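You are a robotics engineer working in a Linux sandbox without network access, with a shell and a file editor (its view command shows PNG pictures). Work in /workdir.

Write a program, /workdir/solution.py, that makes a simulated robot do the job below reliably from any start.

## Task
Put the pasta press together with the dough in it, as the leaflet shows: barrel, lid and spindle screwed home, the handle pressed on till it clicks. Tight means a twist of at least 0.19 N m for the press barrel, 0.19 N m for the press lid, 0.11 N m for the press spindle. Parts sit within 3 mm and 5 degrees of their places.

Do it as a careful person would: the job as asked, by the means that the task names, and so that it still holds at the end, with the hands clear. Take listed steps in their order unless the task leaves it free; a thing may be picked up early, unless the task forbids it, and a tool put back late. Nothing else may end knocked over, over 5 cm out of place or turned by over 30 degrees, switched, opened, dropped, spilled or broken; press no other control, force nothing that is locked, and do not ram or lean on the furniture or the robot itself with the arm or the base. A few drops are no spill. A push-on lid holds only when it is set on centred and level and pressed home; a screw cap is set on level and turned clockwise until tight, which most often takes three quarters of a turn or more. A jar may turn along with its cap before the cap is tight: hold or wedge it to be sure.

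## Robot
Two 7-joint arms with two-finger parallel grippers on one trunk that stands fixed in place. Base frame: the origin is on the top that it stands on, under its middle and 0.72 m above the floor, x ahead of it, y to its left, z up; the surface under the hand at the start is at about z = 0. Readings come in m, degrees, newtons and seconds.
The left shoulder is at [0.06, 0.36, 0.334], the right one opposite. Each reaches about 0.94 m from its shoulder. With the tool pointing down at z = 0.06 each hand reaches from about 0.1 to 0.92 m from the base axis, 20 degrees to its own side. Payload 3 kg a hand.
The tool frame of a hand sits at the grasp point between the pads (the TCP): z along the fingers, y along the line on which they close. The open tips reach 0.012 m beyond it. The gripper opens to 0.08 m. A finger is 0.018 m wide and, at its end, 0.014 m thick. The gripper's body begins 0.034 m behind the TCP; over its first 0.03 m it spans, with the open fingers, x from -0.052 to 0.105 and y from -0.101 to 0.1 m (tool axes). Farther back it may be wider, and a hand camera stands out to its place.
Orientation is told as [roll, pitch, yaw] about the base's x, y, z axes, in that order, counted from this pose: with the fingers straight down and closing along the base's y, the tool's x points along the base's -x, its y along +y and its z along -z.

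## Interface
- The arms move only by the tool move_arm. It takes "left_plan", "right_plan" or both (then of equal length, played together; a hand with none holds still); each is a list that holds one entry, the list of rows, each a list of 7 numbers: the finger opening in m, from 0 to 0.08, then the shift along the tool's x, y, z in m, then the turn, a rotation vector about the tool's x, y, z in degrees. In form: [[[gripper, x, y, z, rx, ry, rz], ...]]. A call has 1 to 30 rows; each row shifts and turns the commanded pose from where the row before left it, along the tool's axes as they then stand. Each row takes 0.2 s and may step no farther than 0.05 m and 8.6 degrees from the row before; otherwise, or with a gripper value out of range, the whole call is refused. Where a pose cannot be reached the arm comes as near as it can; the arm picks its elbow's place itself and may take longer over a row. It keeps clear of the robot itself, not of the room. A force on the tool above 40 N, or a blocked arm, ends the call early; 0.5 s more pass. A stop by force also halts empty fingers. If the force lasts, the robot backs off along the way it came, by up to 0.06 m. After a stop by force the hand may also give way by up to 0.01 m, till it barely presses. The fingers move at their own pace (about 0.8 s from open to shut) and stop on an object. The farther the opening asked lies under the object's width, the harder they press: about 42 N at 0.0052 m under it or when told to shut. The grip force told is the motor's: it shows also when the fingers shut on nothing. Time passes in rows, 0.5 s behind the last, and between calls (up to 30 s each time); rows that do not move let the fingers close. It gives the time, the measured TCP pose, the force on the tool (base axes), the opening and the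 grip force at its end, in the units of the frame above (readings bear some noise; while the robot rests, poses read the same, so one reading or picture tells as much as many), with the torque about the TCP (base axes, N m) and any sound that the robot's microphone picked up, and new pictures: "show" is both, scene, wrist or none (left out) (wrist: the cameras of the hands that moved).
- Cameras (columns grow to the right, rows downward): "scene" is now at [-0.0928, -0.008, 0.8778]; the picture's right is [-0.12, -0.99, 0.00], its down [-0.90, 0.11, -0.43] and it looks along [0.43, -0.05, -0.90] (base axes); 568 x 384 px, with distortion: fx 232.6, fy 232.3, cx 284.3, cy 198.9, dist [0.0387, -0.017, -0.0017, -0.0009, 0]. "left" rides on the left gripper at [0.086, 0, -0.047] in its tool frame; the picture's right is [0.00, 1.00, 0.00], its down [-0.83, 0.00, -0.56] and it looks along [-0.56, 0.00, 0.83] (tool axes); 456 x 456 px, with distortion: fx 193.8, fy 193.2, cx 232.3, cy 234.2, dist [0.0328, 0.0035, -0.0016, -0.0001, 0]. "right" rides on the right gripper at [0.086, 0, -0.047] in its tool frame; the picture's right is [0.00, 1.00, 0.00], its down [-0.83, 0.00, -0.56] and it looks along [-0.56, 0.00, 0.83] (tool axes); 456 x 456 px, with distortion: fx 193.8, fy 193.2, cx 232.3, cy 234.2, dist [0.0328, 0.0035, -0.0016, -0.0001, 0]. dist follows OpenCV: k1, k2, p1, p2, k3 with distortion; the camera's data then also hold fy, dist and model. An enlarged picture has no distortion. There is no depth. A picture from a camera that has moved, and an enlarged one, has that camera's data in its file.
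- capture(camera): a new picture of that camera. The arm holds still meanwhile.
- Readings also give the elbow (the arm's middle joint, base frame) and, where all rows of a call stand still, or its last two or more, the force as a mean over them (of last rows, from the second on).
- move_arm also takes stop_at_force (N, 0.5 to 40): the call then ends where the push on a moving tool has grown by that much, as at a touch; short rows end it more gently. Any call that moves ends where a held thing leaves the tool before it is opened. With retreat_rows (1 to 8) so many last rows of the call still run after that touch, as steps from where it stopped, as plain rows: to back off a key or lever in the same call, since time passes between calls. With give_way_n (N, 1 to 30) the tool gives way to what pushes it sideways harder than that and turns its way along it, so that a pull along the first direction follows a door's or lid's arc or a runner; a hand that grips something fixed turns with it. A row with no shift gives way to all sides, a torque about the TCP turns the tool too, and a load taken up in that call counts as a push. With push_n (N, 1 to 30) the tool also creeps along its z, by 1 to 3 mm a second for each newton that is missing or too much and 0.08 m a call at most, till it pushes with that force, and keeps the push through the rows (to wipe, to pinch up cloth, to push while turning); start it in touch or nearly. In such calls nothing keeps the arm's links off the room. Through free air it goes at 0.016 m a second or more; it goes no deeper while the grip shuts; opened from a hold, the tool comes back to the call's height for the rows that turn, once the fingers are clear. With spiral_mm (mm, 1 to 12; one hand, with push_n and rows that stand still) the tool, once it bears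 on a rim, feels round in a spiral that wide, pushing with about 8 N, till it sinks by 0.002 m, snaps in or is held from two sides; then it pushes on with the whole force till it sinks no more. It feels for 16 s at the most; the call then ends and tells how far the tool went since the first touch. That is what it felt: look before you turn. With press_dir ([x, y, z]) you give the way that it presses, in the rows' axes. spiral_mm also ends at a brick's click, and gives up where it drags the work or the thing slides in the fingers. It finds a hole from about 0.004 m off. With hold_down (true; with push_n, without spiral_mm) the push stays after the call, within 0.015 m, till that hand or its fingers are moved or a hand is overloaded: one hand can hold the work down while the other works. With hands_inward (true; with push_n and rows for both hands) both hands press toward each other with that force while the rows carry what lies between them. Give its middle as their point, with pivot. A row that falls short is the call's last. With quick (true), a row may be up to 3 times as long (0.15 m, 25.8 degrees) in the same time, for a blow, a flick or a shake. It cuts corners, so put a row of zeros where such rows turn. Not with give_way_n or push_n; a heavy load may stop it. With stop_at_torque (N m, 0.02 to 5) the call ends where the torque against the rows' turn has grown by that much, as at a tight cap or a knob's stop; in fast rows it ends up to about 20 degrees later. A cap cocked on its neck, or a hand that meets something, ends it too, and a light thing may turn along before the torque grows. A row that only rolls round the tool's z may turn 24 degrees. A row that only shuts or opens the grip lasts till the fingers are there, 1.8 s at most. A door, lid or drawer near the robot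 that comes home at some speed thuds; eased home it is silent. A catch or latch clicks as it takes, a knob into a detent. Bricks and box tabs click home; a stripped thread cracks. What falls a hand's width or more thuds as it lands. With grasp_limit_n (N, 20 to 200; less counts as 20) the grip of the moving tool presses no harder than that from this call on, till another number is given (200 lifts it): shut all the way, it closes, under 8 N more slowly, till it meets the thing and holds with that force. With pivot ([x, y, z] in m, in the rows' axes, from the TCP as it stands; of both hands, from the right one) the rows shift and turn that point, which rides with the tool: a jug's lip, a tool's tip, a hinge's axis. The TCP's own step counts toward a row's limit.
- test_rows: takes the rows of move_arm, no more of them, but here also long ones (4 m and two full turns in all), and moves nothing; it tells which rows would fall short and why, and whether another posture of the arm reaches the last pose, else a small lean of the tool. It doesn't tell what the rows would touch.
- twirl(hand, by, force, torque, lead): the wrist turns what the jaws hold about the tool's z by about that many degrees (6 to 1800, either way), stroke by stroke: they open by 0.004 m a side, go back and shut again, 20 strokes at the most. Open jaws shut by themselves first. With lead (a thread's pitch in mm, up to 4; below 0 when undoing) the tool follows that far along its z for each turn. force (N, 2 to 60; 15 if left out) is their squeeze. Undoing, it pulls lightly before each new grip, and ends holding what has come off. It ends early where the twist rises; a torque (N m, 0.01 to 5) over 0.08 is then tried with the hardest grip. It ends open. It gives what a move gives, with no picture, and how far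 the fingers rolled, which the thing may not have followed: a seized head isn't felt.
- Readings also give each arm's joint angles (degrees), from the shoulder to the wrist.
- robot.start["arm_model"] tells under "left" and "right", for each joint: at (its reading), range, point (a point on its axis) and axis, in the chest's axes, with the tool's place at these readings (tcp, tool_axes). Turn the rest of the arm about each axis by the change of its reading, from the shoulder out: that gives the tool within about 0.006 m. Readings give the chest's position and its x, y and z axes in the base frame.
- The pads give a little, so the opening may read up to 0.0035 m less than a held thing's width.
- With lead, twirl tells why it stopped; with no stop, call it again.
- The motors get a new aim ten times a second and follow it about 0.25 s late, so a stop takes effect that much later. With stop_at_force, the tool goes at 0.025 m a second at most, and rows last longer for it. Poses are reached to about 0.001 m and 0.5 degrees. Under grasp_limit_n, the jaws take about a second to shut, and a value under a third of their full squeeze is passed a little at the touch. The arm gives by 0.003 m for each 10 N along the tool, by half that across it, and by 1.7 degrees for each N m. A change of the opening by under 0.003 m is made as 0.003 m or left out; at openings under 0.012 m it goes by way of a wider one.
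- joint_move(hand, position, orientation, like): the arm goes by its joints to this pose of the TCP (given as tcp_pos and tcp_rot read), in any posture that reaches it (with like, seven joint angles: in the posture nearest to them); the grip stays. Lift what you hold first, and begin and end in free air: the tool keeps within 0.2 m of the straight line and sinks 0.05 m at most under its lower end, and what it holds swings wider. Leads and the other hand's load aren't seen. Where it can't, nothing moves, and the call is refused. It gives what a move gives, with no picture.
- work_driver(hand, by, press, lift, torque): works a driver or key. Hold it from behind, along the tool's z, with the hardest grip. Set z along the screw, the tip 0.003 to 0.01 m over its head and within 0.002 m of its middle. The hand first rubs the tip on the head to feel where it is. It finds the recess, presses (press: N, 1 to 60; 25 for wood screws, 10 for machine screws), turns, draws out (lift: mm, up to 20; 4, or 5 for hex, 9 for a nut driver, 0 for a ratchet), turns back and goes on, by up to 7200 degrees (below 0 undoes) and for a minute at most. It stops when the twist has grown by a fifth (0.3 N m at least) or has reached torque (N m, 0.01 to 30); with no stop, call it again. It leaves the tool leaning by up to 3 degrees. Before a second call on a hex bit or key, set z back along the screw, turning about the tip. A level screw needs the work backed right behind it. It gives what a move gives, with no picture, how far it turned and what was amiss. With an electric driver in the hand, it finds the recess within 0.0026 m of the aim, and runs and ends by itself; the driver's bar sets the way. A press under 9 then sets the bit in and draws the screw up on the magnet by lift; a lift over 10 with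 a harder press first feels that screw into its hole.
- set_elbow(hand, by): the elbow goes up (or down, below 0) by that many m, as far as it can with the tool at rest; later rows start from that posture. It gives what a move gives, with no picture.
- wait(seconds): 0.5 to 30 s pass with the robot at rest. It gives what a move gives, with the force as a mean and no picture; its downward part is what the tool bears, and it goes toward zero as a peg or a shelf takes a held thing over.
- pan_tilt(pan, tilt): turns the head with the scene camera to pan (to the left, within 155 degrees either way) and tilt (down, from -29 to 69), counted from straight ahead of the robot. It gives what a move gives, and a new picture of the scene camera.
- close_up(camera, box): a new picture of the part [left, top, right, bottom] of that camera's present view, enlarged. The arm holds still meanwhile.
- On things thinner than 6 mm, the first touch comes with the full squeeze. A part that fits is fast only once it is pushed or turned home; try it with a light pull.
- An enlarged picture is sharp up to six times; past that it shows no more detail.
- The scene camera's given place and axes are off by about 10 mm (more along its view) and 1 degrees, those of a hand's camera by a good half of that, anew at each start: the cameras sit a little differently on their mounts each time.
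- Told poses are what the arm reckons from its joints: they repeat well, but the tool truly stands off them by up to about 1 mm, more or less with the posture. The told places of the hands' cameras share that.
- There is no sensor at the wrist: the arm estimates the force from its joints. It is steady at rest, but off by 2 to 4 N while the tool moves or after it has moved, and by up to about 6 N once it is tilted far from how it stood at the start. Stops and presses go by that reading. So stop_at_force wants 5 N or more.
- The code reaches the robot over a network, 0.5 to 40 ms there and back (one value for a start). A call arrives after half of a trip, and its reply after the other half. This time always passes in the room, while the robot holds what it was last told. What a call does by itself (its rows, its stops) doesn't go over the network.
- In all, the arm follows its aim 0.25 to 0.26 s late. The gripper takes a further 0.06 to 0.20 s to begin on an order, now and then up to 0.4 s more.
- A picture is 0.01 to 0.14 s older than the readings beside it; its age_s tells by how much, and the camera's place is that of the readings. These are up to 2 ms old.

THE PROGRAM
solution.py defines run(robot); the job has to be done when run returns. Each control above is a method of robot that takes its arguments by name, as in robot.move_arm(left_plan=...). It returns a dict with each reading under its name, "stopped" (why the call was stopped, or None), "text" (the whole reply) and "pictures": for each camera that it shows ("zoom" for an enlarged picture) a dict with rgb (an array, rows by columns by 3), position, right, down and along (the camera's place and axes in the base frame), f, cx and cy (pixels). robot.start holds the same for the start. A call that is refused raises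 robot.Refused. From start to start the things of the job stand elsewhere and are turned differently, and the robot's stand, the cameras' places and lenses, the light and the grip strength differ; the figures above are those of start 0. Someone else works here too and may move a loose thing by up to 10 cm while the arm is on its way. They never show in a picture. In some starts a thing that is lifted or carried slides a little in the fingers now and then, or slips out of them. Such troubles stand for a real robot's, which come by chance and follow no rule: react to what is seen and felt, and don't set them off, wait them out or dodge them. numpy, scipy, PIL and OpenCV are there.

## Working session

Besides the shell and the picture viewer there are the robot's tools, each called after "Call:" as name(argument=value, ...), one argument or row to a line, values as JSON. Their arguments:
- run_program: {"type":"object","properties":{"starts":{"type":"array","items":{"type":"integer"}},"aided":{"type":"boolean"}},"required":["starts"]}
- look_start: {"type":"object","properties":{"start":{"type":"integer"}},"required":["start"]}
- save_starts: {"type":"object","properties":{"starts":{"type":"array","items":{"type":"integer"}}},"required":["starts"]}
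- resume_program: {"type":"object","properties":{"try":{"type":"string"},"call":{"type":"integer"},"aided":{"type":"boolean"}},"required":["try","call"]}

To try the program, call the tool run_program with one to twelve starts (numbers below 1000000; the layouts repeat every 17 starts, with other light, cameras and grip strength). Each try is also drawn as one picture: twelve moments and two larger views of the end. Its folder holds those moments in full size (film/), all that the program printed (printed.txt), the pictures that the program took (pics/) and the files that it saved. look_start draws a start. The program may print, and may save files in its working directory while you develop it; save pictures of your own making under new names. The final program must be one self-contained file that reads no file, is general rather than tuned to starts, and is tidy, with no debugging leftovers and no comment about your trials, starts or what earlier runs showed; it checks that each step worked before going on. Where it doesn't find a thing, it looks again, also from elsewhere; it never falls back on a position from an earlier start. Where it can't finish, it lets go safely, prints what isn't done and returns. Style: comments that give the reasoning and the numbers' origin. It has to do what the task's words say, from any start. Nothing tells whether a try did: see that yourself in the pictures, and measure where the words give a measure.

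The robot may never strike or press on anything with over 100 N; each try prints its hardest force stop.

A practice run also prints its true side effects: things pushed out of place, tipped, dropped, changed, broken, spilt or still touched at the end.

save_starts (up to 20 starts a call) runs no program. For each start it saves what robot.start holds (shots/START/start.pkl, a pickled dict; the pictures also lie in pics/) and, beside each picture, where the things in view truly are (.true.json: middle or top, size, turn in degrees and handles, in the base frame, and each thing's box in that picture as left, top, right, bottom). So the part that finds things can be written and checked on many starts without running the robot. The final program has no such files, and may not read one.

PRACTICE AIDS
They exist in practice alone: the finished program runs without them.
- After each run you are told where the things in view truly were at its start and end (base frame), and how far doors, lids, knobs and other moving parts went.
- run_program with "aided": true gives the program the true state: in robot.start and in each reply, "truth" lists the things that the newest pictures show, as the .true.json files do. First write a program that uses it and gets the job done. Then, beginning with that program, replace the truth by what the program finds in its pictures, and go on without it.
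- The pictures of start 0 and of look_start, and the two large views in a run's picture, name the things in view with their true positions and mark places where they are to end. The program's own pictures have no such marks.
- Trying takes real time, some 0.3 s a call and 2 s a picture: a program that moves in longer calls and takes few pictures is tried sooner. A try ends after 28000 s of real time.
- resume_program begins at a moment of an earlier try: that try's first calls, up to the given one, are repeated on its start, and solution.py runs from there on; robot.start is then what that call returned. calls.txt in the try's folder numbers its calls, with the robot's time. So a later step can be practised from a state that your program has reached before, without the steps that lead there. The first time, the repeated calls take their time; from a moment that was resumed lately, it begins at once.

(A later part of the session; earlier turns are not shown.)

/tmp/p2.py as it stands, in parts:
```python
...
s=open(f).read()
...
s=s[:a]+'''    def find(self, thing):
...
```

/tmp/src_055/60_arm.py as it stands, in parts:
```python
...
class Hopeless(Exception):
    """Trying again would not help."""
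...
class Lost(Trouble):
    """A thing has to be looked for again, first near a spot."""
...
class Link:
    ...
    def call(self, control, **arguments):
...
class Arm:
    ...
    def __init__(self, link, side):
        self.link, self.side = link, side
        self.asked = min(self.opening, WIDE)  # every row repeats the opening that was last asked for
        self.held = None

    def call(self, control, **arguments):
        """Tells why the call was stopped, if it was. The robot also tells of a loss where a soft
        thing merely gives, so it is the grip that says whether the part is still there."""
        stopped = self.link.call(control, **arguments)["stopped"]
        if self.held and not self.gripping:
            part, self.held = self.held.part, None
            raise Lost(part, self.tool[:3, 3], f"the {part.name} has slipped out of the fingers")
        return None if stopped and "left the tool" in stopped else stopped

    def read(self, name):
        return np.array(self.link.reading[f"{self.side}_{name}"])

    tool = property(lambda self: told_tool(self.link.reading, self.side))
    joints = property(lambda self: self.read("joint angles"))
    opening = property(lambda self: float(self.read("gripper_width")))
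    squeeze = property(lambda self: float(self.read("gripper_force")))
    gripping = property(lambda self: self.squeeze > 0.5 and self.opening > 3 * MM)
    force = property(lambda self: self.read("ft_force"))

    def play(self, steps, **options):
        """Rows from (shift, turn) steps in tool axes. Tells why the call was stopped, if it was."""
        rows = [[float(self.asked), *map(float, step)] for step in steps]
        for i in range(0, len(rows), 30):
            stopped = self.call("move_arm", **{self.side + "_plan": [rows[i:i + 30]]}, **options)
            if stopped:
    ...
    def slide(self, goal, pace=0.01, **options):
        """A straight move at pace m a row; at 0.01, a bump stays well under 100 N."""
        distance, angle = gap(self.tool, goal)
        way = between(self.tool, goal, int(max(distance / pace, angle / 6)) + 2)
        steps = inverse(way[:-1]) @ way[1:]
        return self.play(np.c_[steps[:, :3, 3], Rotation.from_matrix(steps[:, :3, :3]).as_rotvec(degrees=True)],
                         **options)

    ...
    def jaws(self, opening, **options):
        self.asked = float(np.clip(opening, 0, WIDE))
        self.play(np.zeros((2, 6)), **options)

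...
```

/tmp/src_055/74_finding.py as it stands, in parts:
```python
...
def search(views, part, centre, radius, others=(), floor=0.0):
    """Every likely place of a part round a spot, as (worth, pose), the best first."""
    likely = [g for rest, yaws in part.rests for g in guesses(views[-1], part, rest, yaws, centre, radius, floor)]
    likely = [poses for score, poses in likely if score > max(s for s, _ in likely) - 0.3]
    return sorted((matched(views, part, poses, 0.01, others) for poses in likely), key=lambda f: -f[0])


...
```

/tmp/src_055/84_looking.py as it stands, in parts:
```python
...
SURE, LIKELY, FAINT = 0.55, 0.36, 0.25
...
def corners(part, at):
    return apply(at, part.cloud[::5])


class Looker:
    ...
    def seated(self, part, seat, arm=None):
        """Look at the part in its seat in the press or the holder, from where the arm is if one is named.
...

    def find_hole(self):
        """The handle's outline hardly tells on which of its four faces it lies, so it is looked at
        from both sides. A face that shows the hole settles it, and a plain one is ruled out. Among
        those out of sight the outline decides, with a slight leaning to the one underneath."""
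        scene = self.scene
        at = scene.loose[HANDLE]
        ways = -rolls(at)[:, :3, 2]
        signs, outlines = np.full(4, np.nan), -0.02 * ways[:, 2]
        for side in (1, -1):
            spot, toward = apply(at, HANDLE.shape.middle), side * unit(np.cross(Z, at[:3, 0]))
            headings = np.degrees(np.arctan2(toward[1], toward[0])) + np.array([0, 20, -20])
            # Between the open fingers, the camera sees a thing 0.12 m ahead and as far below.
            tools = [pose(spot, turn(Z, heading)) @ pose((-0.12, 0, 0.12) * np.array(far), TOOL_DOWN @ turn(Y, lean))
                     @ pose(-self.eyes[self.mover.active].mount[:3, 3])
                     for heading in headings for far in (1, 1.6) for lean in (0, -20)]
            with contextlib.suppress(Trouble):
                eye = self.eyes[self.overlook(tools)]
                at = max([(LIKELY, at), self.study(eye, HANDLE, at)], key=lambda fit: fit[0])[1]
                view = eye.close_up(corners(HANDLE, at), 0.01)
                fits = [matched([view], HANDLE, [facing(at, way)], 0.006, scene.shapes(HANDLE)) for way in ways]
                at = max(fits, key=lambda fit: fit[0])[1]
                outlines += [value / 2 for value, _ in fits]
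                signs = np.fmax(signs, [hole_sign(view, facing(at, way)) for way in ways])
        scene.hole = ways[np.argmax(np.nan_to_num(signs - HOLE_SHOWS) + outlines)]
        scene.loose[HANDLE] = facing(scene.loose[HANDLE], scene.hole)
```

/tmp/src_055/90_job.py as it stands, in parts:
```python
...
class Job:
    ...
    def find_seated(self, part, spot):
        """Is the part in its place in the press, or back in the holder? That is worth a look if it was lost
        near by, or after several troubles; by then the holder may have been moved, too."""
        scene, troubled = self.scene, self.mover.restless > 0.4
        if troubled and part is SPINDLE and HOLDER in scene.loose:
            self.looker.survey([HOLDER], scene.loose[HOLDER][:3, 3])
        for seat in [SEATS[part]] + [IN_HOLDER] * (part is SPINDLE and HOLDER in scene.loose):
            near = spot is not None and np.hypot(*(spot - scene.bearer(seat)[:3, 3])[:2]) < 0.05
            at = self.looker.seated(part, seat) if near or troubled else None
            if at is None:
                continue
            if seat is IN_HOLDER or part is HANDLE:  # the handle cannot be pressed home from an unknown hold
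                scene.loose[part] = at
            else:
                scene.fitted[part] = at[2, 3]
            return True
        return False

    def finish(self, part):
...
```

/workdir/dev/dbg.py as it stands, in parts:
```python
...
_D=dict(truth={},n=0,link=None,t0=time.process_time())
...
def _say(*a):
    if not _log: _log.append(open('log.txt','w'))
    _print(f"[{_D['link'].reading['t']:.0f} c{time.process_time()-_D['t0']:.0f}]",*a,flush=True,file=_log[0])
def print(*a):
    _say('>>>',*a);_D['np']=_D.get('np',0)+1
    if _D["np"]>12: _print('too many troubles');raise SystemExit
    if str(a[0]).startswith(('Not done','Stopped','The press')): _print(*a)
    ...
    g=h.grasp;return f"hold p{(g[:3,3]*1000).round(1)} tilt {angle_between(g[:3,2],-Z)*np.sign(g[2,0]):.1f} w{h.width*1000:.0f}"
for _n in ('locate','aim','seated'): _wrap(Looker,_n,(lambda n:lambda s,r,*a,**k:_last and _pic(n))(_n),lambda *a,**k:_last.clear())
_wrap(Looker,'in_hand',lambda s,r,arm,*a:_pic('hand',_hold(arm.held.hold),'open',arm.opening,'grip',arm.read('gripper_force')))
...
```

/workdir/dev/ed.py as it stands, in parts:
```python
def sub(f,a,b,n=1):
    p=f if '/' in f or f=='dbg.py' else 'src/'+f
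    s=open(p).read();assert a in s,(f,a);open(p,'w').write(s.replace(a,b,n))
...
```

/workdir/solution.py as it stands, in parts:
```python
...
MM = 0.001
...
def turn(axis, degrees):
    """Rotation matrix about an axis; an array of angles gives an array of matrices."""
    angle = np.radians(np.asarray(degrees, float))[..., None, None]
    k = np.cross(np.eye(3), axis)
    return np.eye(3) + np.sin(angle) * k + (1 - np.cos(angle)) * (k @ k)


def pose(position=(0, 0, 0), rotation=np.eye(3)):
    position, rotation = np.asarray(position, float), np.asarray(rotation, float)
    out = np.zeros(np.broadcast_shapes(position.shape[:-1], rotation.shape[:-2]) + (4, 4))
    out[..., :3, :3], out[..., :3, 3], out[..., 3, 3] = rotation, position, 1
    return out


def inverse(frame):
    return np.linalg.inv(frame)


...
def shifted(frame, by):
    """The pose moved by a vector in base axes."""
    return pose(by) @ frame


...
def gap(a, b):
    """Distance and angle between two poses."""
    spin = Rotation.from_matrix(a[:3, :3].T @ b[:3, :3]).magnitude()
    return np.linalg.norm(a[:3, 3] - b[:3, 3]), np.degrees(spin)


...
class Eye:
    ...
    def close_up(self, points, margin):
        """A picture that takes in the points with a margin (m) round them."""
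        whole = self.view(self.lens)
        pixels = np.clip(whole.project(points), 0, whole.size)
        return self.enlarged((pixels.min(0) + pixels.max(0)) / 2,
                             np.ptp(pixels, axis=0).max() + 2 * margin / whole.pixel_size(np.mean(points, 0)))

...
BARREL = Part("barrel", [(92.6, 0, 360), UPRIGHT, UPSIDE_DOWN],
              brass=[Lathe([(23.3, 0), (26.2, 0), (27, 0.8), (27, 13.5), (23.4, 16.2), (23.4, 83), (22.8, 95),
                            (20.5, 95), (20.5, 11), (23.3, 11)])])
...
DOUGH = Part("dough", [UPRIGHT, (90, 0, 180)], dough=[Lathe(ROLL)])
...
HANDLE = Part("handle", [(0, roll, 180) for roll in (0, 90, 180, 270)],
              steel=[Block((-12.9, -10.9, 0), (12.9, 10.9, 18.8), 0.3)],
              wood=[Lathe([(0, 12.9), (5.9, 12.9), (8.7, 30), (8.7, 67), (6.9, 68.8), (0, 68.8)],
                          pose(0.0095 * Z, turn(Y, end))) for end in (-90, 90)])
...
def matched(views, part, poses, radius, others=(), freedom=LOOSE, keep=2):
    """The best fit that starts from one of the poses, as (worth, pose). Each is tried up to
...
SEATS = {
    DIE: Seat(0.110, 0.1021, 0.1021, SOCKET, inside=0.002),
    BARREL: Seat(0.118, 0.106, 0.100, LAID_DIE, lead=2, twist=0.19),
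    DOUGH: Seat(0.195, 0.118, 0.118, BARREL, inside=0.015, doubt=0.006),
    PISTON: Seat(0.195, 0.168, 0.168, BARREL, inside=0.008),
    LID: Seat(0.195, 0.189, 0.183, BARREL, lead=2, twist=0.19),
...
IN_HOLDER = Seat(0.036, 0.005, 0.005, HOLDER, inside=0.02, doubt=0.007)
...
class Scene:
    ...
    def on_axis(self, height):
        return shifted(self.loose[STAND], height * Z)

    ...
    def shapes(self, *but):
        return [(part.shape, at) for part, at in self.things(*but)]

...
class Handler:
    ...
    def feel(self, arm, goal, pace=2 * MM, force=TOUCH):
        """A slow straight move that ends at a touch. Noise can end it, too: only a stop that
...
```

```bash
cd /workdir/dev; cat > /tmp/p3.py <<'E'
from ed import *
f='src/60_arm.py'
sub(f,'''        """Tells why the call was stopped, if it was. The robot also tells of a loss where a soft
        thing merely gives, so it is the grip that says whether the part is still there."""
        stopped = self.link.call(control, **arguments)["stopped"]
        if self.held and not self.gripping:
            part, self.held = self.held.part, None
            raise Lost(part, self.tool[:3, 3], f"the {part.name} has slipped out of the fingers")
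        return None if stopped and "left the tool" in stopped else stopped
''','''        """Tells why the call was stopped, if it was. The robot also tells of a loss where a soft
        thing merely gives, so it is the grip that says whether the part is still there."""
        stopped = self.link.call(control, **arguments)["stopped"]
        if self.held and not self.gripping and not any(self.grips_after_all() for _ in range(3)):
            part, self.held = self.held.part, None
            self.jaws(self.opening + 0.008)  # what may still touch the pads is not to be dragged along
            raise Lost(part, self.tool[:3, 3], f"the {part.name} has slipped out of the fingers")
        return None if stopped and "left the tool" in stopped else stopped

    def grips_after_all(self):
        """A grip on something soft slackens to 1 N, and its reading wavers by half of that."""
        stopped = self.link.reading["stopped"]
        self.link.call("wait", seconds=0.5)["stopped"] = stopped
        return self.gripping
''')
sub(f,"self.squeeze > 0.5 and self.opening > 3 * MM)","self.squeeze > 0.35 and self.opening > 3 * MM)  # empty jaws read up to 0.3 N")
f='src/84_looking.py'
sub(f,'''    def find_hole(self):''','''    def cocked(self, arm):
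        """The dough has 2 mm of play in the barrel, so it can stick aslant in its mouth. Its pose there, or None."""
        mouth = self.scene.on_axis(SEATS[DOUGH].mouth)
        starts = [mouth @ pose(rotation=turn(Z, heading) @ turn(Y, 17)) @ pose(-depth * Z)
                  for heading in range(0, 360, 30) for depth in (0.006, 0.014)]
        view = self.eyes[arm].close_up(np.vstack([corners(DOUGH, start) for start in starts]), 0.005)
        value, at = matched([view], DOUGH, starts, 0.004, self.scene.shapes(DOUGH), keep=6)
        return at if value > LIKELY and gap(at, mouth)[0] < 0.03 else None

    def find_hole(self):''')
f='src/90_job.py'
sub(f,'''            at = self.looker.seated(part, seat) if near or troubled else None
            if at is None:
                continue
            if seat is IN_HOLDER or part is HANDLE:  # the handle cannot be pressed home from an unknown hold
                scene.loose[part] = at
            else:
                scene.fitted[part] = at[2, 3]
            return True
        return False
''','''            if not (near or troubled):
                continue
            at = self.looker.seated(part, seat)
            # The handle has to be taken anew, as it cannot be pressed home from an unknown hold.
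            if at is not None and seat is not IN_HOLDER and part is not HANDLE:
                scene.fitted[part] = at[2, 3]
                return True
            if at is None and part is DOUGH:
                at = self.looker.cocked(self.mover.active)
            if at is not None:
                scene.loose[part] = at
                return True
        return False
''')
E
PYTHONPATH=. python3 /tmp/p3.py; grep -n 'reading\["stopped"\]\|reading\[.fingers' src/*.py
sed -i "s/for _n in ('locate','aim','seated')/for _n in ('locate','aim','seated','cocked')/" dbg.py
cat > x10.py <<'E'
# ---- development: leave the dough cocked in the mouth
_low0=Handler.lower
def _low(self,arm,goal,slack,feels_end):
    if arm.held.part is DOUGH and self.scene.fitted.get(BARREL) and goal[2,3]>0.15 and not _D.get('cock'):
        _D['cock']=1
        part=goal@inverse(arm.held.hold.grasp); mouth=pose([part[0,3],part[1,3],0.195])
        goal=shifted(goal,(0.195-0.012-part[2,3])*Z)
        self.feel(arm,goal)
        y=arm.tool[:3,1]; sign=1 if (turn(y,10)@(arm.tool[:3,3]-mouth[:3,3]-0.02*arm.tool[:3,2]))[2]>(arm.tool[:3,3]-mouth[:3,3]-0.02*arm.tool[:3,2])[2] else -1
        arm.slide(mouth@pose(rotation=turn(y,17*sign))@inverse(mouth)@arm.tool,MM)
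        arm.held=None; arm.jaws(0.06)
        raise Lost(DOUGH,mouth[:3,3],'cocked on purpose')
    return _low0(self,arm,goal,slack,feels_end)
Handler.lower=_low
_fin0=Job.finish
def _fin(self,part):
    r=_fin0(self,part)
    if part is DOUGH: raise Hopeless('done')
    if part is BARREL:
        _say('NEG RESULT dough',self.looker.seated(DOUGH,SEATS[DOUGH]) is not None,'cocked',self.looker.cocked(self.mover.active) is not None)
    return r
Job.finish=_fin
E
./build.sh dbg.py x10.py; python3 -c "import ast;ast.parse(open('../solution.py').read())"
```

```text
src/60_arm.py:64:        stopped = self.link.reading["stopped"]
src/60_arm.py:139:                return self.leg(self.joints, end) if 10 < left < span - 1 and self.link.reading["stopped"] else True
src/88_handling.py:28:            if not arm.link.reading["stopped"]:
src/88_handling.py:207:            turns += abs(arm.link.reading["fingers rolled"]) / 360
```

```bash
cd /workdir/dev; cat > /tmp/p4.py <<'E'
from ed import *
f='src/60_arm.py'
sub(f,'''        stopped = self.link.reading["stopped"]
        self.link.call("wait", seconds=0.5)["stopped"] = stopped
''','''        self.link.call("wait", seconds=0.5)
''')
sub(f,'''        stopped = self.link.call(control, **arguments)["stopped"]
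''','''        stopped = self.link.call(control, **arguments)["stopped"]
        self.cut_short = bool(stopped)
''')
sub(f,'''        self.held = None

    def call''','''        self.held = None
        self.cut_short = False  # the last call, for whatever reason

    def call''')
sub(f,'''< span - 1 and self.link.reading["stopped"] else''','''< span - 1 and self.cut_short else''')
sub('src/88_handling.py','''if not arm.link.reading["stopped"]:''','''if not arm.cut_short:''')
E
PYTHONPATH=. python3 /tmp/p4.py; ./build.sh dbg.py x10.py; python3 -c "import ast;ast.parse(open('../solution.py').read())"; awk 'length>120' src/*.py
```

```text
(no output)
```

Call:
run_program(
  starts=[11909,11900,11906,11903,11908],
  aided=true,
)

```text
start 11909: the program ran to its end; ended at 341 s after 211 calls; force stops 0; side effects: none; picture: runs/056_start11909/film.png
truly, at the start (base frame, m): pasta press stand middle [0.355, -0.122, 0.055], turned -97.0 degrees; bronze pasta die middle [0.116, -0.082, 0.008], turned 179.0 degrees; pasta dough middle [0.504, 0.034, 0.021], turned 79.0 degrees; press piston middle [0.28, 0.048, 0.013], turned 179.0 degrees; press barrel middle [0.189, 0.063, 0.026], turned -3.0 degrees; press lid middle [0.167, -0.241, 0.017], turned -64.0 degrees; press spindle middle [0.226, -0.061, 0.01], turned -148.0 degrees; press handle middle [0.48, -0.131, 0.01], turned -96.0 degrees; pasta press leaflet middle [0.641, -0.155, 0.118], turned -91.0 degrees; spindle holder middle [0.36, -0.28, 0.018], turned -90.0 degrees; dough board middle [0.418, 0.03, 0.005], turned -94.0 degrees; drip pan middle [0.428, -0.49, 0.013], turned -90.0 degrees; drying rod middle [0.35, 0.209, 0.017], turned -90.0 degrees; drying rod middle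 [0.345, 0.169, 0.017], turned -90.0 degrees; drying rod middle [0.348, 0.249, 0.017], turned -90.0 degrees
truly, at the end (base frame, m): pasta press stand middle [0.355, -0.122, 0.055], turned -97.0 degrees; bronze pasta die middle [0.355, -0.122, 0.11], turned -113.0 degrees; pasta dough middle [0.356, -0.124, 0.143], turned 152.0 degrees; press piston middle [0.28, 0.048, 0.013], turned 179.0 degrees; press barrel middle [0.355, -0.122, 0.148], turned -38.0 degrees; press lid middle [0.167, -0.241, 0.017], turned -64.0 degrees; press spindle middle [0.226, -0.061, 0.01], turned -148.0 degrees; press handle middle [0.48, -0.131, 0.01], turned -96.0 degrees
Stopped: done.
Not done: dough, piston, lid, spindle, handle

start 11900: the program ran to its end; ended at 352 s after 232 calls; force stops 0; side effects: none; picture: runs/056_start11900/film.png
truly, at the start (base frame, m): pasta press stand middle [0.389, -0.037, 0.055], turned -11.0 degrees; bronze pasta die middle [0.307, 0.162, 0.008], turned 10.0 degrees; pasta dough middle [0.444, 0.216, 0.025], turned -94.0 degrees; press piston middle [0.247, 0.04, 0.013], turned 76.0 degrees; press barrel middle [0.184, 0.125, 0.026], turned 20.0 degrees; press lid middle [0.218, -0.228, 0.017], turned 100.0 degrees; press spindle middle [0.505, -0.192, 0.011], turned 117.0 degrees; press handle middle [0.179, -0.098, 0.01], turned 156.0 degrees; pasta press leaflet middle [0.643, 0.084, 0.118], turned -92.0 degrees; spindle holder middle [0.36, -0.18, 0.018], turned -90.0 degrees; drip pan middle [0.428, -0.39, 0.013], turned -90.0 degrees
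truly, at the end (base frame, m): pasta press stand middle [0.389, -0.037, 0.055], turned -12.0 degrees; bronze pasta die middle [0.389, -0.037, 0.11], turned -68.0 degrees; pasta dough middle [0.391, -0.035, 0.143], turned -123.0 degrees; press piston middle [0.247, 0.04, 0.013], turned 76.0 degrees; press barrel middle [0.389, -0.037, 0.148], turned 36.0 degrees; press lid middle [0.218, -0.228, 0.017], turned 100.0 degrees; press spindle middle [0.505, -0.192, 0.011], turned 117.0 degrees; press handle middle [0.179, -0.098, 0.01], turned 156.0 degrees
Stopped: done.
Not done: dough, piston, lid, spindle, handle

start 11906: the program ran to its end; ended at 669 s after 362 calls; force stops 0; side effects: none; picture: runs/056_start11906/film.png
truly, at the start (base frame, m): pasta press stand middle [0.407, -0.504, 0.055], turned 7.0 degrees; bronze pasta die middle [0.196, -0.362, 0.008], turned -153.0 degrees; pasta dough middle [0.406, -0.378, 0.017], turned -150.0 degrees; press piston middle [0.267, -0.59, 0.013], turned -103.0 degrees; press barrel middle [0.192, -0.278, 0.026], turned 176.0 degrees; press lid middle [0.281, -0.669, 0.017], turned 103.0 degrees; press spindle middle [0.169, -0.625, 0.01], turned -110.0 degrees; press handle middle [0.188, -0.486, 0.01], turned 170.0 degrees; rack handle middle [0.209, -0.78, 0.045], turned 0.0 degrees; rack handle middle [0.209, -0.9, 0.045], turned 0.0 degrees; notched rail middle [0.267, -0.84, 0.036], turned -90.0 degrees; drying rod middle [0.355, -0.061, 0.017], turned -90.0 degrees; drying rod middle [0.348, -0.101, 0.017], turned -90.0 degrees; drying rod middle [0.351, -0.021, 0.017], turned -90.0 degrees; drying rod middle [0.35, -0.141, 0.017], turned -90.0 degrees; rod rest middle [0.35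, -0.062, 0.01], turned -90.0 degrees
truly, at the end (base frame, m): pasta press stand middle [0.406, -0.503, 0.055], turned 6.0 degrees; bronze pasta die middle [0.406, -0.504, 0.11], turned 143.0 degrees; pasta dough middle [0.404, -0.502, 0.143], turned 27.0 degrees; press piston middle [0.267, -0.59, 0.013], turned -103.0 degrees; press barrel middle [0.406, -0.503, 0.148], turned 86.0 degrees; press lid middle [0.281, -0.669, 0.017], turned 103.0 degrees; press spindle middle [0.169, -0.625, 0.01], turned -110.0 degrees; press handle middle [0.188, -0.486, 0.01], turned 170.0 degrees
truly, parts that move: window handle turns from 0 (shut) to 90 (open) degrees: 0 at the start, 0 to 0 on the way, 0 at the end
Stopped: done.
Not done: dough, piston, lid, spindle, handle

start 11903: the program ran to its end; ended at 396 s after 225 calls; force stops 0; side effects: none; picture: runs/056_start11903/film.png
truly, at the start (base frame, m): pasta press stand middle [0.353, 0.007, 0.055], turned -93.0 degrees; bronze pasta die middle [0.27, -0.211, 0.008], turned 174.0 degrees; pasta dough middle [0.471, 0.093, 0.025], turned -87.0 degrees; press piston middle [0.229, 0.083, 0.013], turned 67.0 degrees; press barrel middle [0.108, 0.083, 0.026], turned -52.0 degrees; press lid middle [0.199, -0.219, 0.017], turned -75.0 degrees; press spindle middle [0.453, -0.055, 0.016], turned -36.0 degrees; press handle middle [0.14, -0.064, 0.01], turned 8.0 degrees; pasta press leaflet middle [0.64, 0.034, 0.118], turned -93.0 degrees; drying rod middle [0.35, 0.309, 0.017], turned -90.0 degrees; drying rod middle [0.348, 0.349, 0.017], turned -90.0 degrees; drying rod middle [0.355, 0.389, 0.017], turned -90.0 degrees; drying rod middle [0.345, 0.269, 0.017], turned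 -90.0 degrees; drying rod middle [0.351, 0.429, 0.017], turned -90.0 degrees; rod rest middle [0.35, 0.388, 0.01], turned -90.0 degrees; dough board middle [0.42, 0.16, 0.005], turned -86.0 degrees
truly, at the end (base frame, m): pasta press stand middle [0.353, 0.007, 0.055], turned -94.0 degrees; bronze pasta die middle [0.353, 0.007, 0.11], turned -78.0 degrees; pasta dough middle [0.352, 0.007, 0.143], turned -72.0 degrees; press piston middle [0.229, 0.083, 0.013], turned 67.0 degrees; press barrel middle [0.353, 0.007, 0.148], turned -40.0 degrees; press lid middle [0.199, -0.219, 0.017], turned -75.0 degrees; press spindle middle [0.454, -0.053, 0.016], turned 27.0 degrees; press handle middle [0.14, -0.064, 0.01], turned 8.0 degrees
Stopped: done.
Not done: dough, piston, lid, spindle, handle

start 11908: the program ran to its end; ended at 494 s after 296 calls; force stops 1, the hardest at 40 N; side effects: none; picture: runs/056_start11908/film.png
truly, at the start (base frame, m): pasta press stand middle [0.36, -0.085, 0.055], turned 180.0 degrees; bronze pasta die middle [0.304, 0.069, 0.008], turned -113.0 degrees; pasta dough middle [0.433, -0.201, 0.025], turned -29.0 degrees; press piston middle [0.178, 0.096, 0.013], turned 12.0 degrees; press barrel middle [0.144, 0.006, 0.026], turned -163.0 degrees; press lid middle [0.261, -0.306, 0.017], turned -29.0 degrees; press spindle middle [0.077, -0.122, 0.01], turned 157.0 degrees; press handle middle [0.187, -0.183, 0.01], turned -178.0 degrees; pasta press leaflet middle [0.609, -0.138, 0.118], turned -91.0 degrees; rack handle middle [0.209, -0.43, 0.045], turned 0.0 degrees; notched rail middle [0.322, -0.49, 0.036], turned -90.0 degrees; notched rail middle [0.267, -0.49, 0.036], turned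 -90.0 degrees; rack handle middle [0.209, -0.55, 0.045], turned 0.0 degrees; spindle holder middle [0.36, -0.28, 0.018], turned -90.0 degrees; rail holder middle [0.265, -0.49, 0.01], turned -90.0 degrees; drip pan middle [0.428, -0.49, 0.013], turned -90.0 degrees
truly, at the end (base frame, m): pasta press stand middle [0.36, -0.084, 0.055], turned 180.0 degrees; bronze pasta die middle [0.359, -0.085, 0.11], turned -158.0 degrees; pasta dough middle [0.362, -0.084, 0.143], turned 0.0 degrees; press piston middle [0.178, 0.096, 0.013], turned 12.0 degrees; press barrel middle [0.36, -0.084, 0.148], turned 103.0 degrees; press lid middle [0.261, -0.306, 0.017], turned -29.0 degrees; press spindle middle [0.077, -0.122, 0.01], turned 157.0 degrees; press handle middle [0.187, -0.183, 0.01], turned -178.0 degrees
Stopped: done.
Not done: dough, piston, lid, spindle, handle
```

```bash
cd /workdir/dev; for s in 11909 11900 11906 11903 11908; do echo "== $s"; W=170 ./lg 56 $s 'NEG|>>>|cocked|seated|locate_dough|grip dough|overload|force on' 14; done
```

```text
== 11909
[136] d010_seated_die w 0.76 at [ 0.3557 -0.1222 0.1017] tilt 0.4 yaw 83 err [ 0.7 -0.1 -0.3] true 0/-113
[195] d019_seated_barrel w 0.61 at [ 0.3559 -0.1208 0.1063] tilt 0.3 yaw 83 err [ 0.8 1. -0.2] true 0/-38
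[287] d020_seated_dough w 0.03 at [ 0.3502 -0.1257 0.1171] tilt 1.0 yaw 83 err [-153.9 -160.1 121.1] true 81/79
[287] d021_cocked_dough w 0.28 at [ 0.363 -0.1197 0.1812] tilt 20.4 yaw -180 err [-149.4 -156. 183.6] true 81/79
[287] NEG RESULT dough False cocked False
[297] d022_locate_dough w 0.70 at [0.4799 0.0363 0.0188] tilt 83.6 yaw -7 err [ 0.7 -0.4 0.6] true 81/79
[301] d023_locate_dough w 0.77 at [0.5292 0.0311 0.0246] tilt 99.1 yaw -6 err [ 0.6 -0.4 -0.3] true 81/79
[307] grip dough asked 0.0324 open 0.0325 N 1.5
[325] >>> dough: cocked on purpose
[336] d029_seated_dough w 0.53 at [ 0.3548 -0.1251 0.1221] tilt 1.7 yaw 83 err [-1.8 -0.8 4.1] true 180/152
[336] d030_seated_dough w 0.53 at [ 0.3549 -0.1251 0.1219] tilt 1.7 yaw 83 err [-1.8 -0.7 3.9] true 180/152
[336] >>> Stopped: done.
[341] >>> Not done: dough, piston, lid, spindle, handle
== 11900
[104] >>> die: the die is not where it was
[159] d012_seated_die w 0.66 at [ 0.389 -0.0377 0.1017] tilt 0.2 yaw 170 err [-0. -0.7 -0.3] true 0/-68
[206] d024_seated_barrel w 0.67 at [ 0.3901 -0.0369 0.1058] tilt 0.1 yaw 170 err [ 1. 0.1 -0.7] true 0/34
[294] d025_seated_dough w -0.10 at [ 0.3956 -0.0403 0.1182] tilt 0.4 yaw 169 err [ -48.4 -256.5 118.2] true 0/-94
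[294] d026_cocked_dough w 0.17 at [ 0.3922 -0.036 0.1815] tilt 15.8 yaw -154 err [ -56.9 -256.5 180.6] true 0/-94
[294] NEG RESULT dough False cocked False
[310] d027_locate_dough w 0.73 at [ 0.4435 0.2161 -0.0012] tilt 0.3 yaw 0 err [-0.5 0. -1.2] true 0/-94
[317] d028_locate_dough w 0.72 at [ 0.4438 0.2163 -0.0001] tilt 0.5 yaw 0 err [-0.4 0.2 -0.1] true 0/-94
[325] grip dough asked 0.0324 open 0.0324 N 1.7
[343] >>> dough: cocked on purpose
[348] d036_seated_dough w 0.67 at [ 0.3914 -0.0354 0.1155] tilt 0.6 yaw 169 err [ 0.2 -0.2 -2.5] true 0/-123
[348] d037_seated_dough w 0.67 at [ 0.3913 -0.0354 0.1155] tilt 0.6 yaw 169 err [ 0.2 -0.2 -2.5] true 0/-123
[348] >>> Stopped: done.
[352] >>> Not done: dough, piston, lid, spindle, handle
== 11906
[108] >>> die: no hand can take it
[140] >>> die: no hand can take it
[262] d011_seated_die w 0.63 at [ 0.4057 -0.505 0.1012] tilt 0.1 yaw 7 err [-1.3 0. -0.8] true 0/144
[302] >>> barrel: the barrel is not where it was
[505] d029_seated_barrel w 0.59 at [ 0.4061 -0.503 0.1059] tilt 0.3 yaw 7 err [-0.6 0.9 -0.6] true 0/87
[609] d030_seated_dough w 0.06 at [ 0.4015 -0.4975 0.1189] tilt 1.3 yaw 7 err [ -4.3 -120. 126.9] true 90/-150
[609] d031_cocked_dough w 0.21 at [ 0.4131 -0.5036 0.1835] tilt 17.1 yaw 128 err [ 2.3 -120. 190.4] true 90/-150
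[609] NEG RESULT dough False cocked False
[620] d032_locate_dough w 0.86 at [ 0.4189 -0.4008 0.0175] tilt 89.9 yaw 150 err [ 0.5 -1.2 0.5] true 90/-150
[623] d033_locate_dough w 0.76 at [ 0.4188 -0.4006 0.0174] tilt 89.9 yaw 152 err [ 0.3 -1. 0.4] true 90/-150
[632] grip dough asked 0.0324 open 0.0313 N 2.0
[655] >>> dough: cocked on purpose
[665] d040_seated_dough w 0.48 at [ 0.4031 -0.5017 0.1174] tilt 0.3 yaw 7 err [-1. 0.4 -0.6] true 180/27
[665] d041_seated_dough w 0.44 at [ 0.4032 -0.5012 0.1172] tilt 0.6 yaw 7 err [-0.9 0.6 -0.8] true 180/27
== 11903
[128] d010_seated_die w 0.65 at [0.352 0.0071 0.1016] tilt 0.2 yaw 87 err [-1. 0.1 -0.4] true 0/-77
[242] d022_seated_barrel w 0.68 at [0.3545 0.0071 0.1062] tilt 0.2 yaw 87 err [ 1.4 0.1 -0.3] true 0/-39
[345] d023_seated_dough w 0.03 at [0.3525 0.0011 0.118 ] tilt 1.5 yaw 87 err [-117.8 -91.9 118. ] true 0/-87
[345] d024_cocked_dough w 0.15 at [0.354 0.0049 0.1837] tilt 14.6 yaw 51 err [-111.9 -84.4 182.9] true 0/-87
[345] NEG RESULT dough False cocked False
[356] d025_locate_dough w 0.75 at [ 0.4698 0.0925 -0.0004] tilt 0.5 yaw 0 err [-1. -0.5 -0.4] true 0/-87
[360] d026_locate_dough w 0.74 at [ 0.4702 0.0926 -0.0002] tilt 0.3 yaw 0 err [-0.7 -0.4 -0.2] true 0/-87
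[366] grip dough asked 0.0318 open 0.0304 N 3.6
[383] >>> dough: cocked on purpose
[391] d034_seated_dough w 0.64 at [0.3523 0.0071 0.1162] tilt 0.3 yaw 87 err [ 0.4 0. -1.8] true 0/-72
[391] d035_seated_dough w 0.66 at [0.3523 0.0073 0.1161] tilt 0.5 yaw 87 err [ 0.4 0.1 -1.9] true 0/-72
[391] >>> Stopped: done.
[396] >>> Not done: dough, piston, lid, spindle, handle
== 11908
[144] d012_seated_die w 0.74 at [ 0.3601 -0.0858 0.1018] tilt 0.7 yaw -0 err [ 0.1 -0.7 -0.2] true 0/-158
[220] move_arm {push_n: 8, spiral_mm: 3, press_dir: [0.9902680687415705, -0.013097345790659076, 0.13855544581170567]} z 0.1351 F [-0.5, -3.1, -4.1] Tz 0.34 w 0.0464 grip 
[221] >>> barrel: the barrel does not go in
[248] >>> barrel: the barrel does not go in
[277] >>> barrel: the barrel does not go in
[355] d037_seated_barrel w 0.64 at [ 0.3613 -0.0851 0.1062] tilt 0.4 yaw -0 err [ 1. -1. -0.3] true 0/104
[443] d038_seated_dough w -0.09 at [ 0.363 -0.0814 0.1183] tilt 1.3 yaw -0 err [-70. 120.1 118.3] true 0/-29
[443] d039_cocked_dough w 0.16 at [ 0.3561 -0.0906 0.1814] tilt 15.5 yaw 3 err [-70.3 111.5 180.5] true 0/-29
[443] NEG RESULT dough False cocked False
[452] d040_locate_dough w 0.77 at [ 0.4342 -0.2019 0.0004] tilt 0.3 yaw -0 err [ 1.1 -0.9 0.4] true 0/-29
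[454] d041_locate_dough w 0.78 at [ 0.4336 -0.2017 0.0002] tilt 0.2 yaw -0 err [ 0.5 -0.7 0.2] true 0/-29
[462] grip dough asked 0.0318 open 0.0316 N 2.1
[482] >>> dough: cocked on purpose
[489] d051_seated_dough w 0.61 at [ 0.3621 -0.0839 0.1154] tilt 0.4 yaw -0 err [ 0.2 0. -2.6] true 0/0
```

```bash
cd /workdir/dev; W=215 ./seg 56 11908 160 335 60 | grep -v "^\[[0-9]*\] NEXT\|FIRST" | sed -E 's/press_dir: \[[^]]*\]//; s/ open .*//; s/ w47//' | cut -c1-190
```

```text
[181] d013_locate_barrel w 0.66 at [0.1904 0.0204 0.0276] tilt 93.1 yaw 17 err [ 1. 0.8 -0.9] true 93/-163
[184] d014_locate_barrel w 0.61 at [0.1903 0.0204 0.0278] tilt 93.0 yaw 15 err [ 0.8 0.8 -0.7] true 93/-163
[191] grip barrel asked 0.0
[193] d015_hand_barrel w 0.55 at [0.1871 0.0214 0.0636] tilt 95.3 yaw 94 err [-2.3 0.3 -5.7] true 93/147 hold p[-11.3 -1.6 26.8] tilt -82.2
[201] d016_hand_barrel w 0.54 at [ 0.3794 -0.0511 0.2048] tilt 20.7 yaw -120 err [-1.4 -5.9 0.3] true 17/88 hold p[-11.7 -1.6 26.5] tilt -83.1
[201] d017_aim_ring w 0.61 at [ 0.3605 -0.0837 -0.0003] tilt 0.0 yaw -0 err [ 0.5 1.3 -0.3] true 0/180
[206] d018_hand_barrel w 0.53 at [ 0.3599 -0.0836 0.1431] tilt 0.3 yaw -120 err [-1.9 -6.8 3.6] true 4/87 hold p[-11.8 -1.6 26.4] tilt -83.1
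[210] d019_hand_barrel w 0.51 at [ 0.3605 -0.0843 0.1228] tilt 0.9 yaw -120 err [-1. -5.7 3.3] true 4/87 hold p[-11.8 -1.6 25.9] tilt -82.4
[212] d020_hand_barrel w 0.51 at [ 0.3603 -0.0833 0.1226] tilt 0.2 yaw -120 err [-1.5 -5.4 4.1] true 3/87 hold p[-11.7 -1.5 26. ] tilt -82.3
[214] {saf: 6} z 0.1389 F [-1.1, 0.9, -3.7] Tz 0.53 w 0.0467 grip 34.0  touch
[215] {saf: 6} z 0.139 F [0.2, 1.1, -4.0] Tz 0.49 w 0.0467 grip 34.1  touch
[220] {push_n: 8, spiral_mm: 3, } z 0.1351 F [-0.5, -3.1, -4.1] Tz 0.34 w 0.0464 grip 33.6 the right tool went since the first touch: [0.000
[221] {saf: 6} z 0.1349 F [-0.3, -2.7, -3.4] Tz 0.36 w 0.0464 grip 33.7 stops so far: 1, the hardest at 40 N |  touch
[221] lowered [-0.3 -3.1 3.2] F [-0.3 -2.7 -3.4]
[221] >>> barrel: the barrel does not go in
[225] d021_hand_barrel w 0.51 at [ 0.3702 -0.0505 0.2059] tilt 19.3 yaw -105 err [ 0.1 -7.7 0.7] true 16/106 hold p[-13.5 -1.7 23.9] tilt -81.5
[225] d022_aim_ring w 0.60 at [ 0.3603 -0.0836 -0.0009] tilt 0.0 yaw -0 err [ 0.3 1.4 -0.9] true 0/180
[230] d023_hand_barrel w 0.56 at [ 0.3602 -0.0834 0.1419] tilt 0.4 yaw -105 err [ 0.5 -7.2 3.4] true 4/105 hold p[-13.4 -1.7 23.9] tilt -81.4
[233] d024_hand_barrel w 0.55 at [ 0.3603 -0.0815 0.1204] tilt 1.1 yaw -105 err [ 0.4 -5.4 0.9] true 3/105 hold p[-13.3 -1.7 24. ] tilt -81.2
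[235] {saf: 6} z 0.1366 F [-0.6, -0.7, -5.5] Tz 0.53 w 0.0464 grip 33.0 stops so far: 1, the hardest at 40 N |  touch
[236] {saf: 6} z 0.1366 F [-0.1, 0.1, -5.9] Tz 0.54 w 0.0464 grip 32.8 stops so far: 1, the hardest at 40 N |  touch
[247] {push_n: 8, spiral_mm: 3, } z 0.1332 F [-1.4, -1.2, -4.6] Tz 0.64 w 0.0459 grip 31.9 the right tool went since the first touch: [0.002
[248] {saf: 6} z 0.1332 F [-0.9, -0.9, -5.0] Tz 0.53 w 0.0459 grip 31.9 stops so far: 1, the hardest at 40 N |  touch
[248] lowered [ 2.4 -0.8 4.1] F [-0.9 -0.9 -5. ]
[248] >>> barrel: the barrel does not go in
[252] d025_hand_barrel w 0.57 at [ 0.378 -0.052 0.2053] tilt 16.5 yaw -120 err [-1.4 -4.9 -0.2] true 14/95 hold p[-12.1 -1. 23.9] tilt -77.7
[252] d026_aim_ring w 0.61 at [ 0.3599 -0.0839 -0.0009] tilt 0.0 yaw -0 err [-0.1 1.1 -0.9] true 0/180
[257] d027_hand_barrel w 0.57 at [ 0.3607 -0.0838 0.1428] tilt 0.2 yaw -120 err [-1.5 -3.8 1.3] true 3/94 hold p[-11.8 -0.9 24. ] tilt -77.6
[260] d028_hand_barrel w 0.53 at [ 0.3602 -0.0822 0.1202] tilt 0.6 yaw -120 err [-1. -2.6 -0.3] true 3/94 hold p[-11.8 -0.8 24.1] tilt -77.8
[263] {saf: 6} z 0.1345 F [1.1, -0.1, -5.2] Tz 0.42 w 0.0459 grip 31.7 stops so far: 1, the hardest at 40 N |  touch
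[264] {saf: 6} z 0.1345 F [1.6, 0.5, -4.6] Tz 0.32 w 0.0459 grip 31.8 stops so far: 1, the hardest at 40 N |  touch
[276] {push_n: 8, spiral_mm: 3, } z 0.1322 F [-0.3, -0.7, -5.2] Tz 0.42 w 0.0459 grip 32.2 the right tool went since the first touch: [-0.001
[277] {saf: 6} z 0.1322 F [-0.8, -0.1, -6.1] Tz 0.4 w 0.0459 grip 32.5 stops so far: 1, the hardest at 40 N |  touch
[277] lowered [-0.6 -2.3 3. ] F [-0.8 -0.1 -6.1]
[277] >>> barrel: the barrel does not go in
[298] d029_hand_barrel w 0.57 at [0.5796 0.2309 0.0842] tilt 92.5 yaw 40 err [1.3 0.2 2.1] true 95/141 hold p[-8.9 -0.4 26.8] tilt -77.7
[305] {saf: 6} z 0.037 F [-1.1, -1.0, -6.2] Tz 0.12 w 0.0459 grip 32.4 stops so far: 1, the hardest at 40 N |  touch
[307] {saf: 6} z 0.0367 F [-1.5, -1.8, -3.6] Tz 0.08 w 0.0459 grip 31.8 stops so far: 1, the hardest at 40 N |  touch
[307] lowered [-0.5 0.2 1.5] F [-1.5 -1.8 -3.6]
[322] d030_locate_barrel w 0.68 at [0.5826 0.2337 0.0278] tilt 93.1 yaw 43 err [ 0.5 0.6 -0.7] true 93/138
[325] d031_locate_barrel w 0.64 at [0.5823 0.2339 0.0283] tilt 93.1 yaw 44 err [ 0.3 0.8 -0.2] true 93/138
[331] grip barrel asked 0.0
[332] d032_hand_barrel w 0.64 at [0.582 0.2341 0.0684] tilt 92.7 yaw -22 err [-0.1 0.1 0.2] true 93/138 hold p[-1.5 0.1 50.8] tilt -79.7
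```

```bash
cd /workdir/dev; sed -n 1,38p src/76_holds.py; grep -n "^def serves" -A22 src/*.py | cut -d- -f3-; grep -n "serves" src/*.py; python3 - <<'E'
import glob,re,numpy as np,collections
out=collections.defaultdict(list)
for f in sorted(glob.glob('../runs/0[45]*_start*/log.txt')):
    L=open(f).read().split('\n')
    for i,l in enumerate(L):
        if 'lowered' in l:
            h=[x for x in L[max(i-14,0):i] if '_hand_' in x]
            if not h: continue
            m=re.search(r'_hand_(\w+) w ([\d.]+) at \[ *(\S+) +(\S+) +(\S+?) *\] .*hold p\[ *(\S+) +(\S+) +(\S+?) *\] tilt (\S+) w(\d+)',h[-1])
            if not m or float(m[5])<0.09: continue
            x,y,t=float(m[6]),float(m[7]),float(m[9])
            out[m[1]].append((abs(x),abs(y),abs(t),'does not go in' in L[i+1],any('spiral' in k for k in L[i-3:i])))
for k,v in out.items():
    v=np.array(v,float)
    if k=='handle': continue
    print(k,[(f'{a}-{b}',int(s.sum()),int(v[s,4].sum()),int(v[s,3].sum())) for a,b in((0,3),(3,6),(6,8),(8,10),(10,30)) for s in [(v[:,0]>=a)&(v[:,0]<b)]],'ymax',v[:,1].max(),(v[:,1]>0.8).sum())
E
```

```text
# ------------------------------------------------- ways to hold each part

class Hold(NamedTuple):
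    grasp: np.ndarray  # the tool's pose in the part's frame
    width: float
    cost: float = 0.0  # set against the merit of the postures that it allows


class Held(NamedTuple):
    part: Part
    hold: Hold


def lowest_finger(tool, opening):
    """The height of the fingers' lowest point; the tips' corners stand out of their balls."""
    tips = grid((-0.009, 0.009), np.array([-1, 1]) * (opening / 2 + 0.014), [TIP])
    balls = np.vstack([hand_balls(opening)[len(PALM_BALLS):], np.c_[tips, np.zeros(4)]])
    return (apply(tool, balls[:, :3])[..., 2] - balls[:, 3]).min(-1)


def off_table(tools, opening):
    """Raised until the tips clear the table by more than the 1 mm that a tool may stand off its told place."""
    return shifted(tools, np.maximum(1.5 * MM - lowest_finger(tools, opening), 0)[..., None] * Z)


def backed(tool, by):
    return tool @ pose(-by * Z)


def across(width, *rows):
    """Holds across a round part, from rows of (height on its axis, tilt from its top, how far the
    TCP stays short of the axis, cost), in mm and degrees. A tilted hold comes in two: with the
    camera toward the part's foot, where it sees best what that meets, and away from it."""
    return [Hold(pose(height * MM * Z, turn(Y, sign * tilt) @ TOOL_DOWN) @ pose(-short * MM * Z), width * MM,
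                 cost + 0.4 * (sign > 0))
            for height, tilt, short, cost in rows for sign in ((-1, 1) if tilt % 180 else (-1,))]


src/76_holds.py:170:def serves(part, hold):
    """Can the part go into the press in this hold? The spindle has to be turned and the handle
    pressed without letting go, so these are held from straight above."""
    tilt, aside = angle_between(hold.grasp[:3, 2], -Z), np.hypot(*hold.grasp[:2, 3])
    if part is SPINDLE:
        return tilt < 3 and aside < 2 * MM
    if part is HANDLE:  # tips that stand out under it would bear on the spindle's collar and take the push
        return tilt < 25 and aside < 8 * MM and lowest_finger(hold.grasp, hold.width) > 0.2 * MM
    return tilt < 85 and release_height(SEATS[part], hold) is not None
src/76_holds.py:170:def serves(part, hold):
src/86_routes.py:82:                                  if serves(self.part, hold) else Route())
src/88_handling.py:155:                    or seat is SEATS[part] and not serves(part, hold)):
die [('0-3', 74, 0, 0), ('3-6', 0, 0, 0), ('6-8', 0, 0, 0), ('8-10', 0, 0, 0), ('10-30', 0, 0, 0)] ymax 0.2 0
barrel [('0-3', 23, 0, 0), ('3-6', 34, 1, 0), ('6-8', 2, 0, 0), ('8-10', 8, 2, 0), ('10-30', 5, 4, 4)] ymax 2.1 5
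dough [('0-3', 84, 0, 0), ('3-6', 16, 0, 0), ('6-8', 3, 0, 0), ('8-10', 3, 0, 0), ('10-30', 0, 0, 0)] ymax 0.4 0
piston [('0-3', 58, 2, 0), ('3-6', 3, 0, 0), ('6-8', 0, 0, 0), ('8-10', 0, 0, 0), ('10-30', 0, 0, 0)] ymax 0.2 0
lid [('0-3', 60, 0, 0), ('3-6', 1, 0, 0), ('6-8', 0, 0, 0), ('8-10', 0, 0, 0), ('10-30', 0, 0, 0)] ymax 0.4 0
spindle [('0-3', 58, 0, 0), ('3-6', 0, 0, 0), ('6-8', 0, 0, 0), ('8-10', 0, 0, 0), ('10-30', 0, 0, 0)] ymax 0.3 0
```

```bash
cd /workdir/dev; python3 - <<'E'
import glob,re,numpy as np,collections
rows=[]
for f in sorted(glob.glob('../runs/0[45]*_start*/log.txt')):
    L=open(f).read().split('\n')
    for i,l in enumerate(L):
        if 'lowered' in l:
            h=[x for x in L[max(i-14,0):i] if '_hand_' in x]
            if not h: continue
            m=re.search(r'_hand_(\w+) w ([\d.]+) at \[ *(\S+) +(\S+) +(\S+?) *\] .*hold p\[ *(\S+) +(\S+) +(\S+?) *\] tilt (\S+) w(\d+)',h[-1])
            if not m or float(m[5])<0.09 or m[1]=='handle': continue
            x,y,t=float(m[6]),float(m[7]),np.radians(float(m[9]))
            s,c=abs(np.sin(t)),abs(np.cos(t)); short=x*np.sign(t) if abs(t)>0.2 else abs(x)
            rows.append((round(min(12*s+9*c-short,5*s+9*c+short),1),m[1],x,y,float(m[9]),'FAIL'*('does not go in' in L[i+1]),'spiral'*any('spiral' in k for k in L[i-3:i]),f[8:22]))
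for r in sorted(rows)[:22]: print(*r)
E
```

```text
-0.1 barrel -13.3 -1.7 -81.2 FAIL spiral 056_start11908
1.4 barrel -11.7 -1.5 -82.3 FAIL spiral 056_start11908
1.6 barrel -11.7 -1.5 -80.8 FAIL spiral 055_start11910
1.8 barrel -11.8 -0.8 -77.8 FAIL spiral 056_start11908
3.6 barrel -11.4 0.0 -51.5   041_start1710/
3.6 barrel 9.9 2.1 78.9  spiral 047_start5112/
3.8 barrel -9.3 1.0 -82.2  spiral 047_start5101/
4.2 dough 5.2 -0.0 1.8   049_start8512/
4.5 barrel -9.0 0.1 -78.6   049_start8504/
4.6 barrel -9.0 -0.1 -77.8   041_start1704/
5.0 barrel -8.6 -0.1 -78.2   049_start8503/
5.0 barrel -8.6 0.1 -78.1   046_start3404/
5.1 barrel -8.9 -0.1 -74.4   055_start11910
5.1 dough -9.7 -0.3 -63.5   048_start6805/
5.2 barrel -9.4 0.1 -39.5   047_start5114/
5.7 dough 3.6 -0.2 1.3   048_start6804/
5.8 barrel 7.5 0.1 80.3   055_start11912
5.9 dough 3.5 -0.3 -1.9   048_start6805/
6.1 dough 3.2 0.3 1.3   048_start6805/
6.2 dough 3.0 -0.1 0.9   049_start8508/
6.4 dough -6.8 0.1 -81.6   048_start6801/
6.5 dough -8.4 0.2 -59.4   047_start5107/
```

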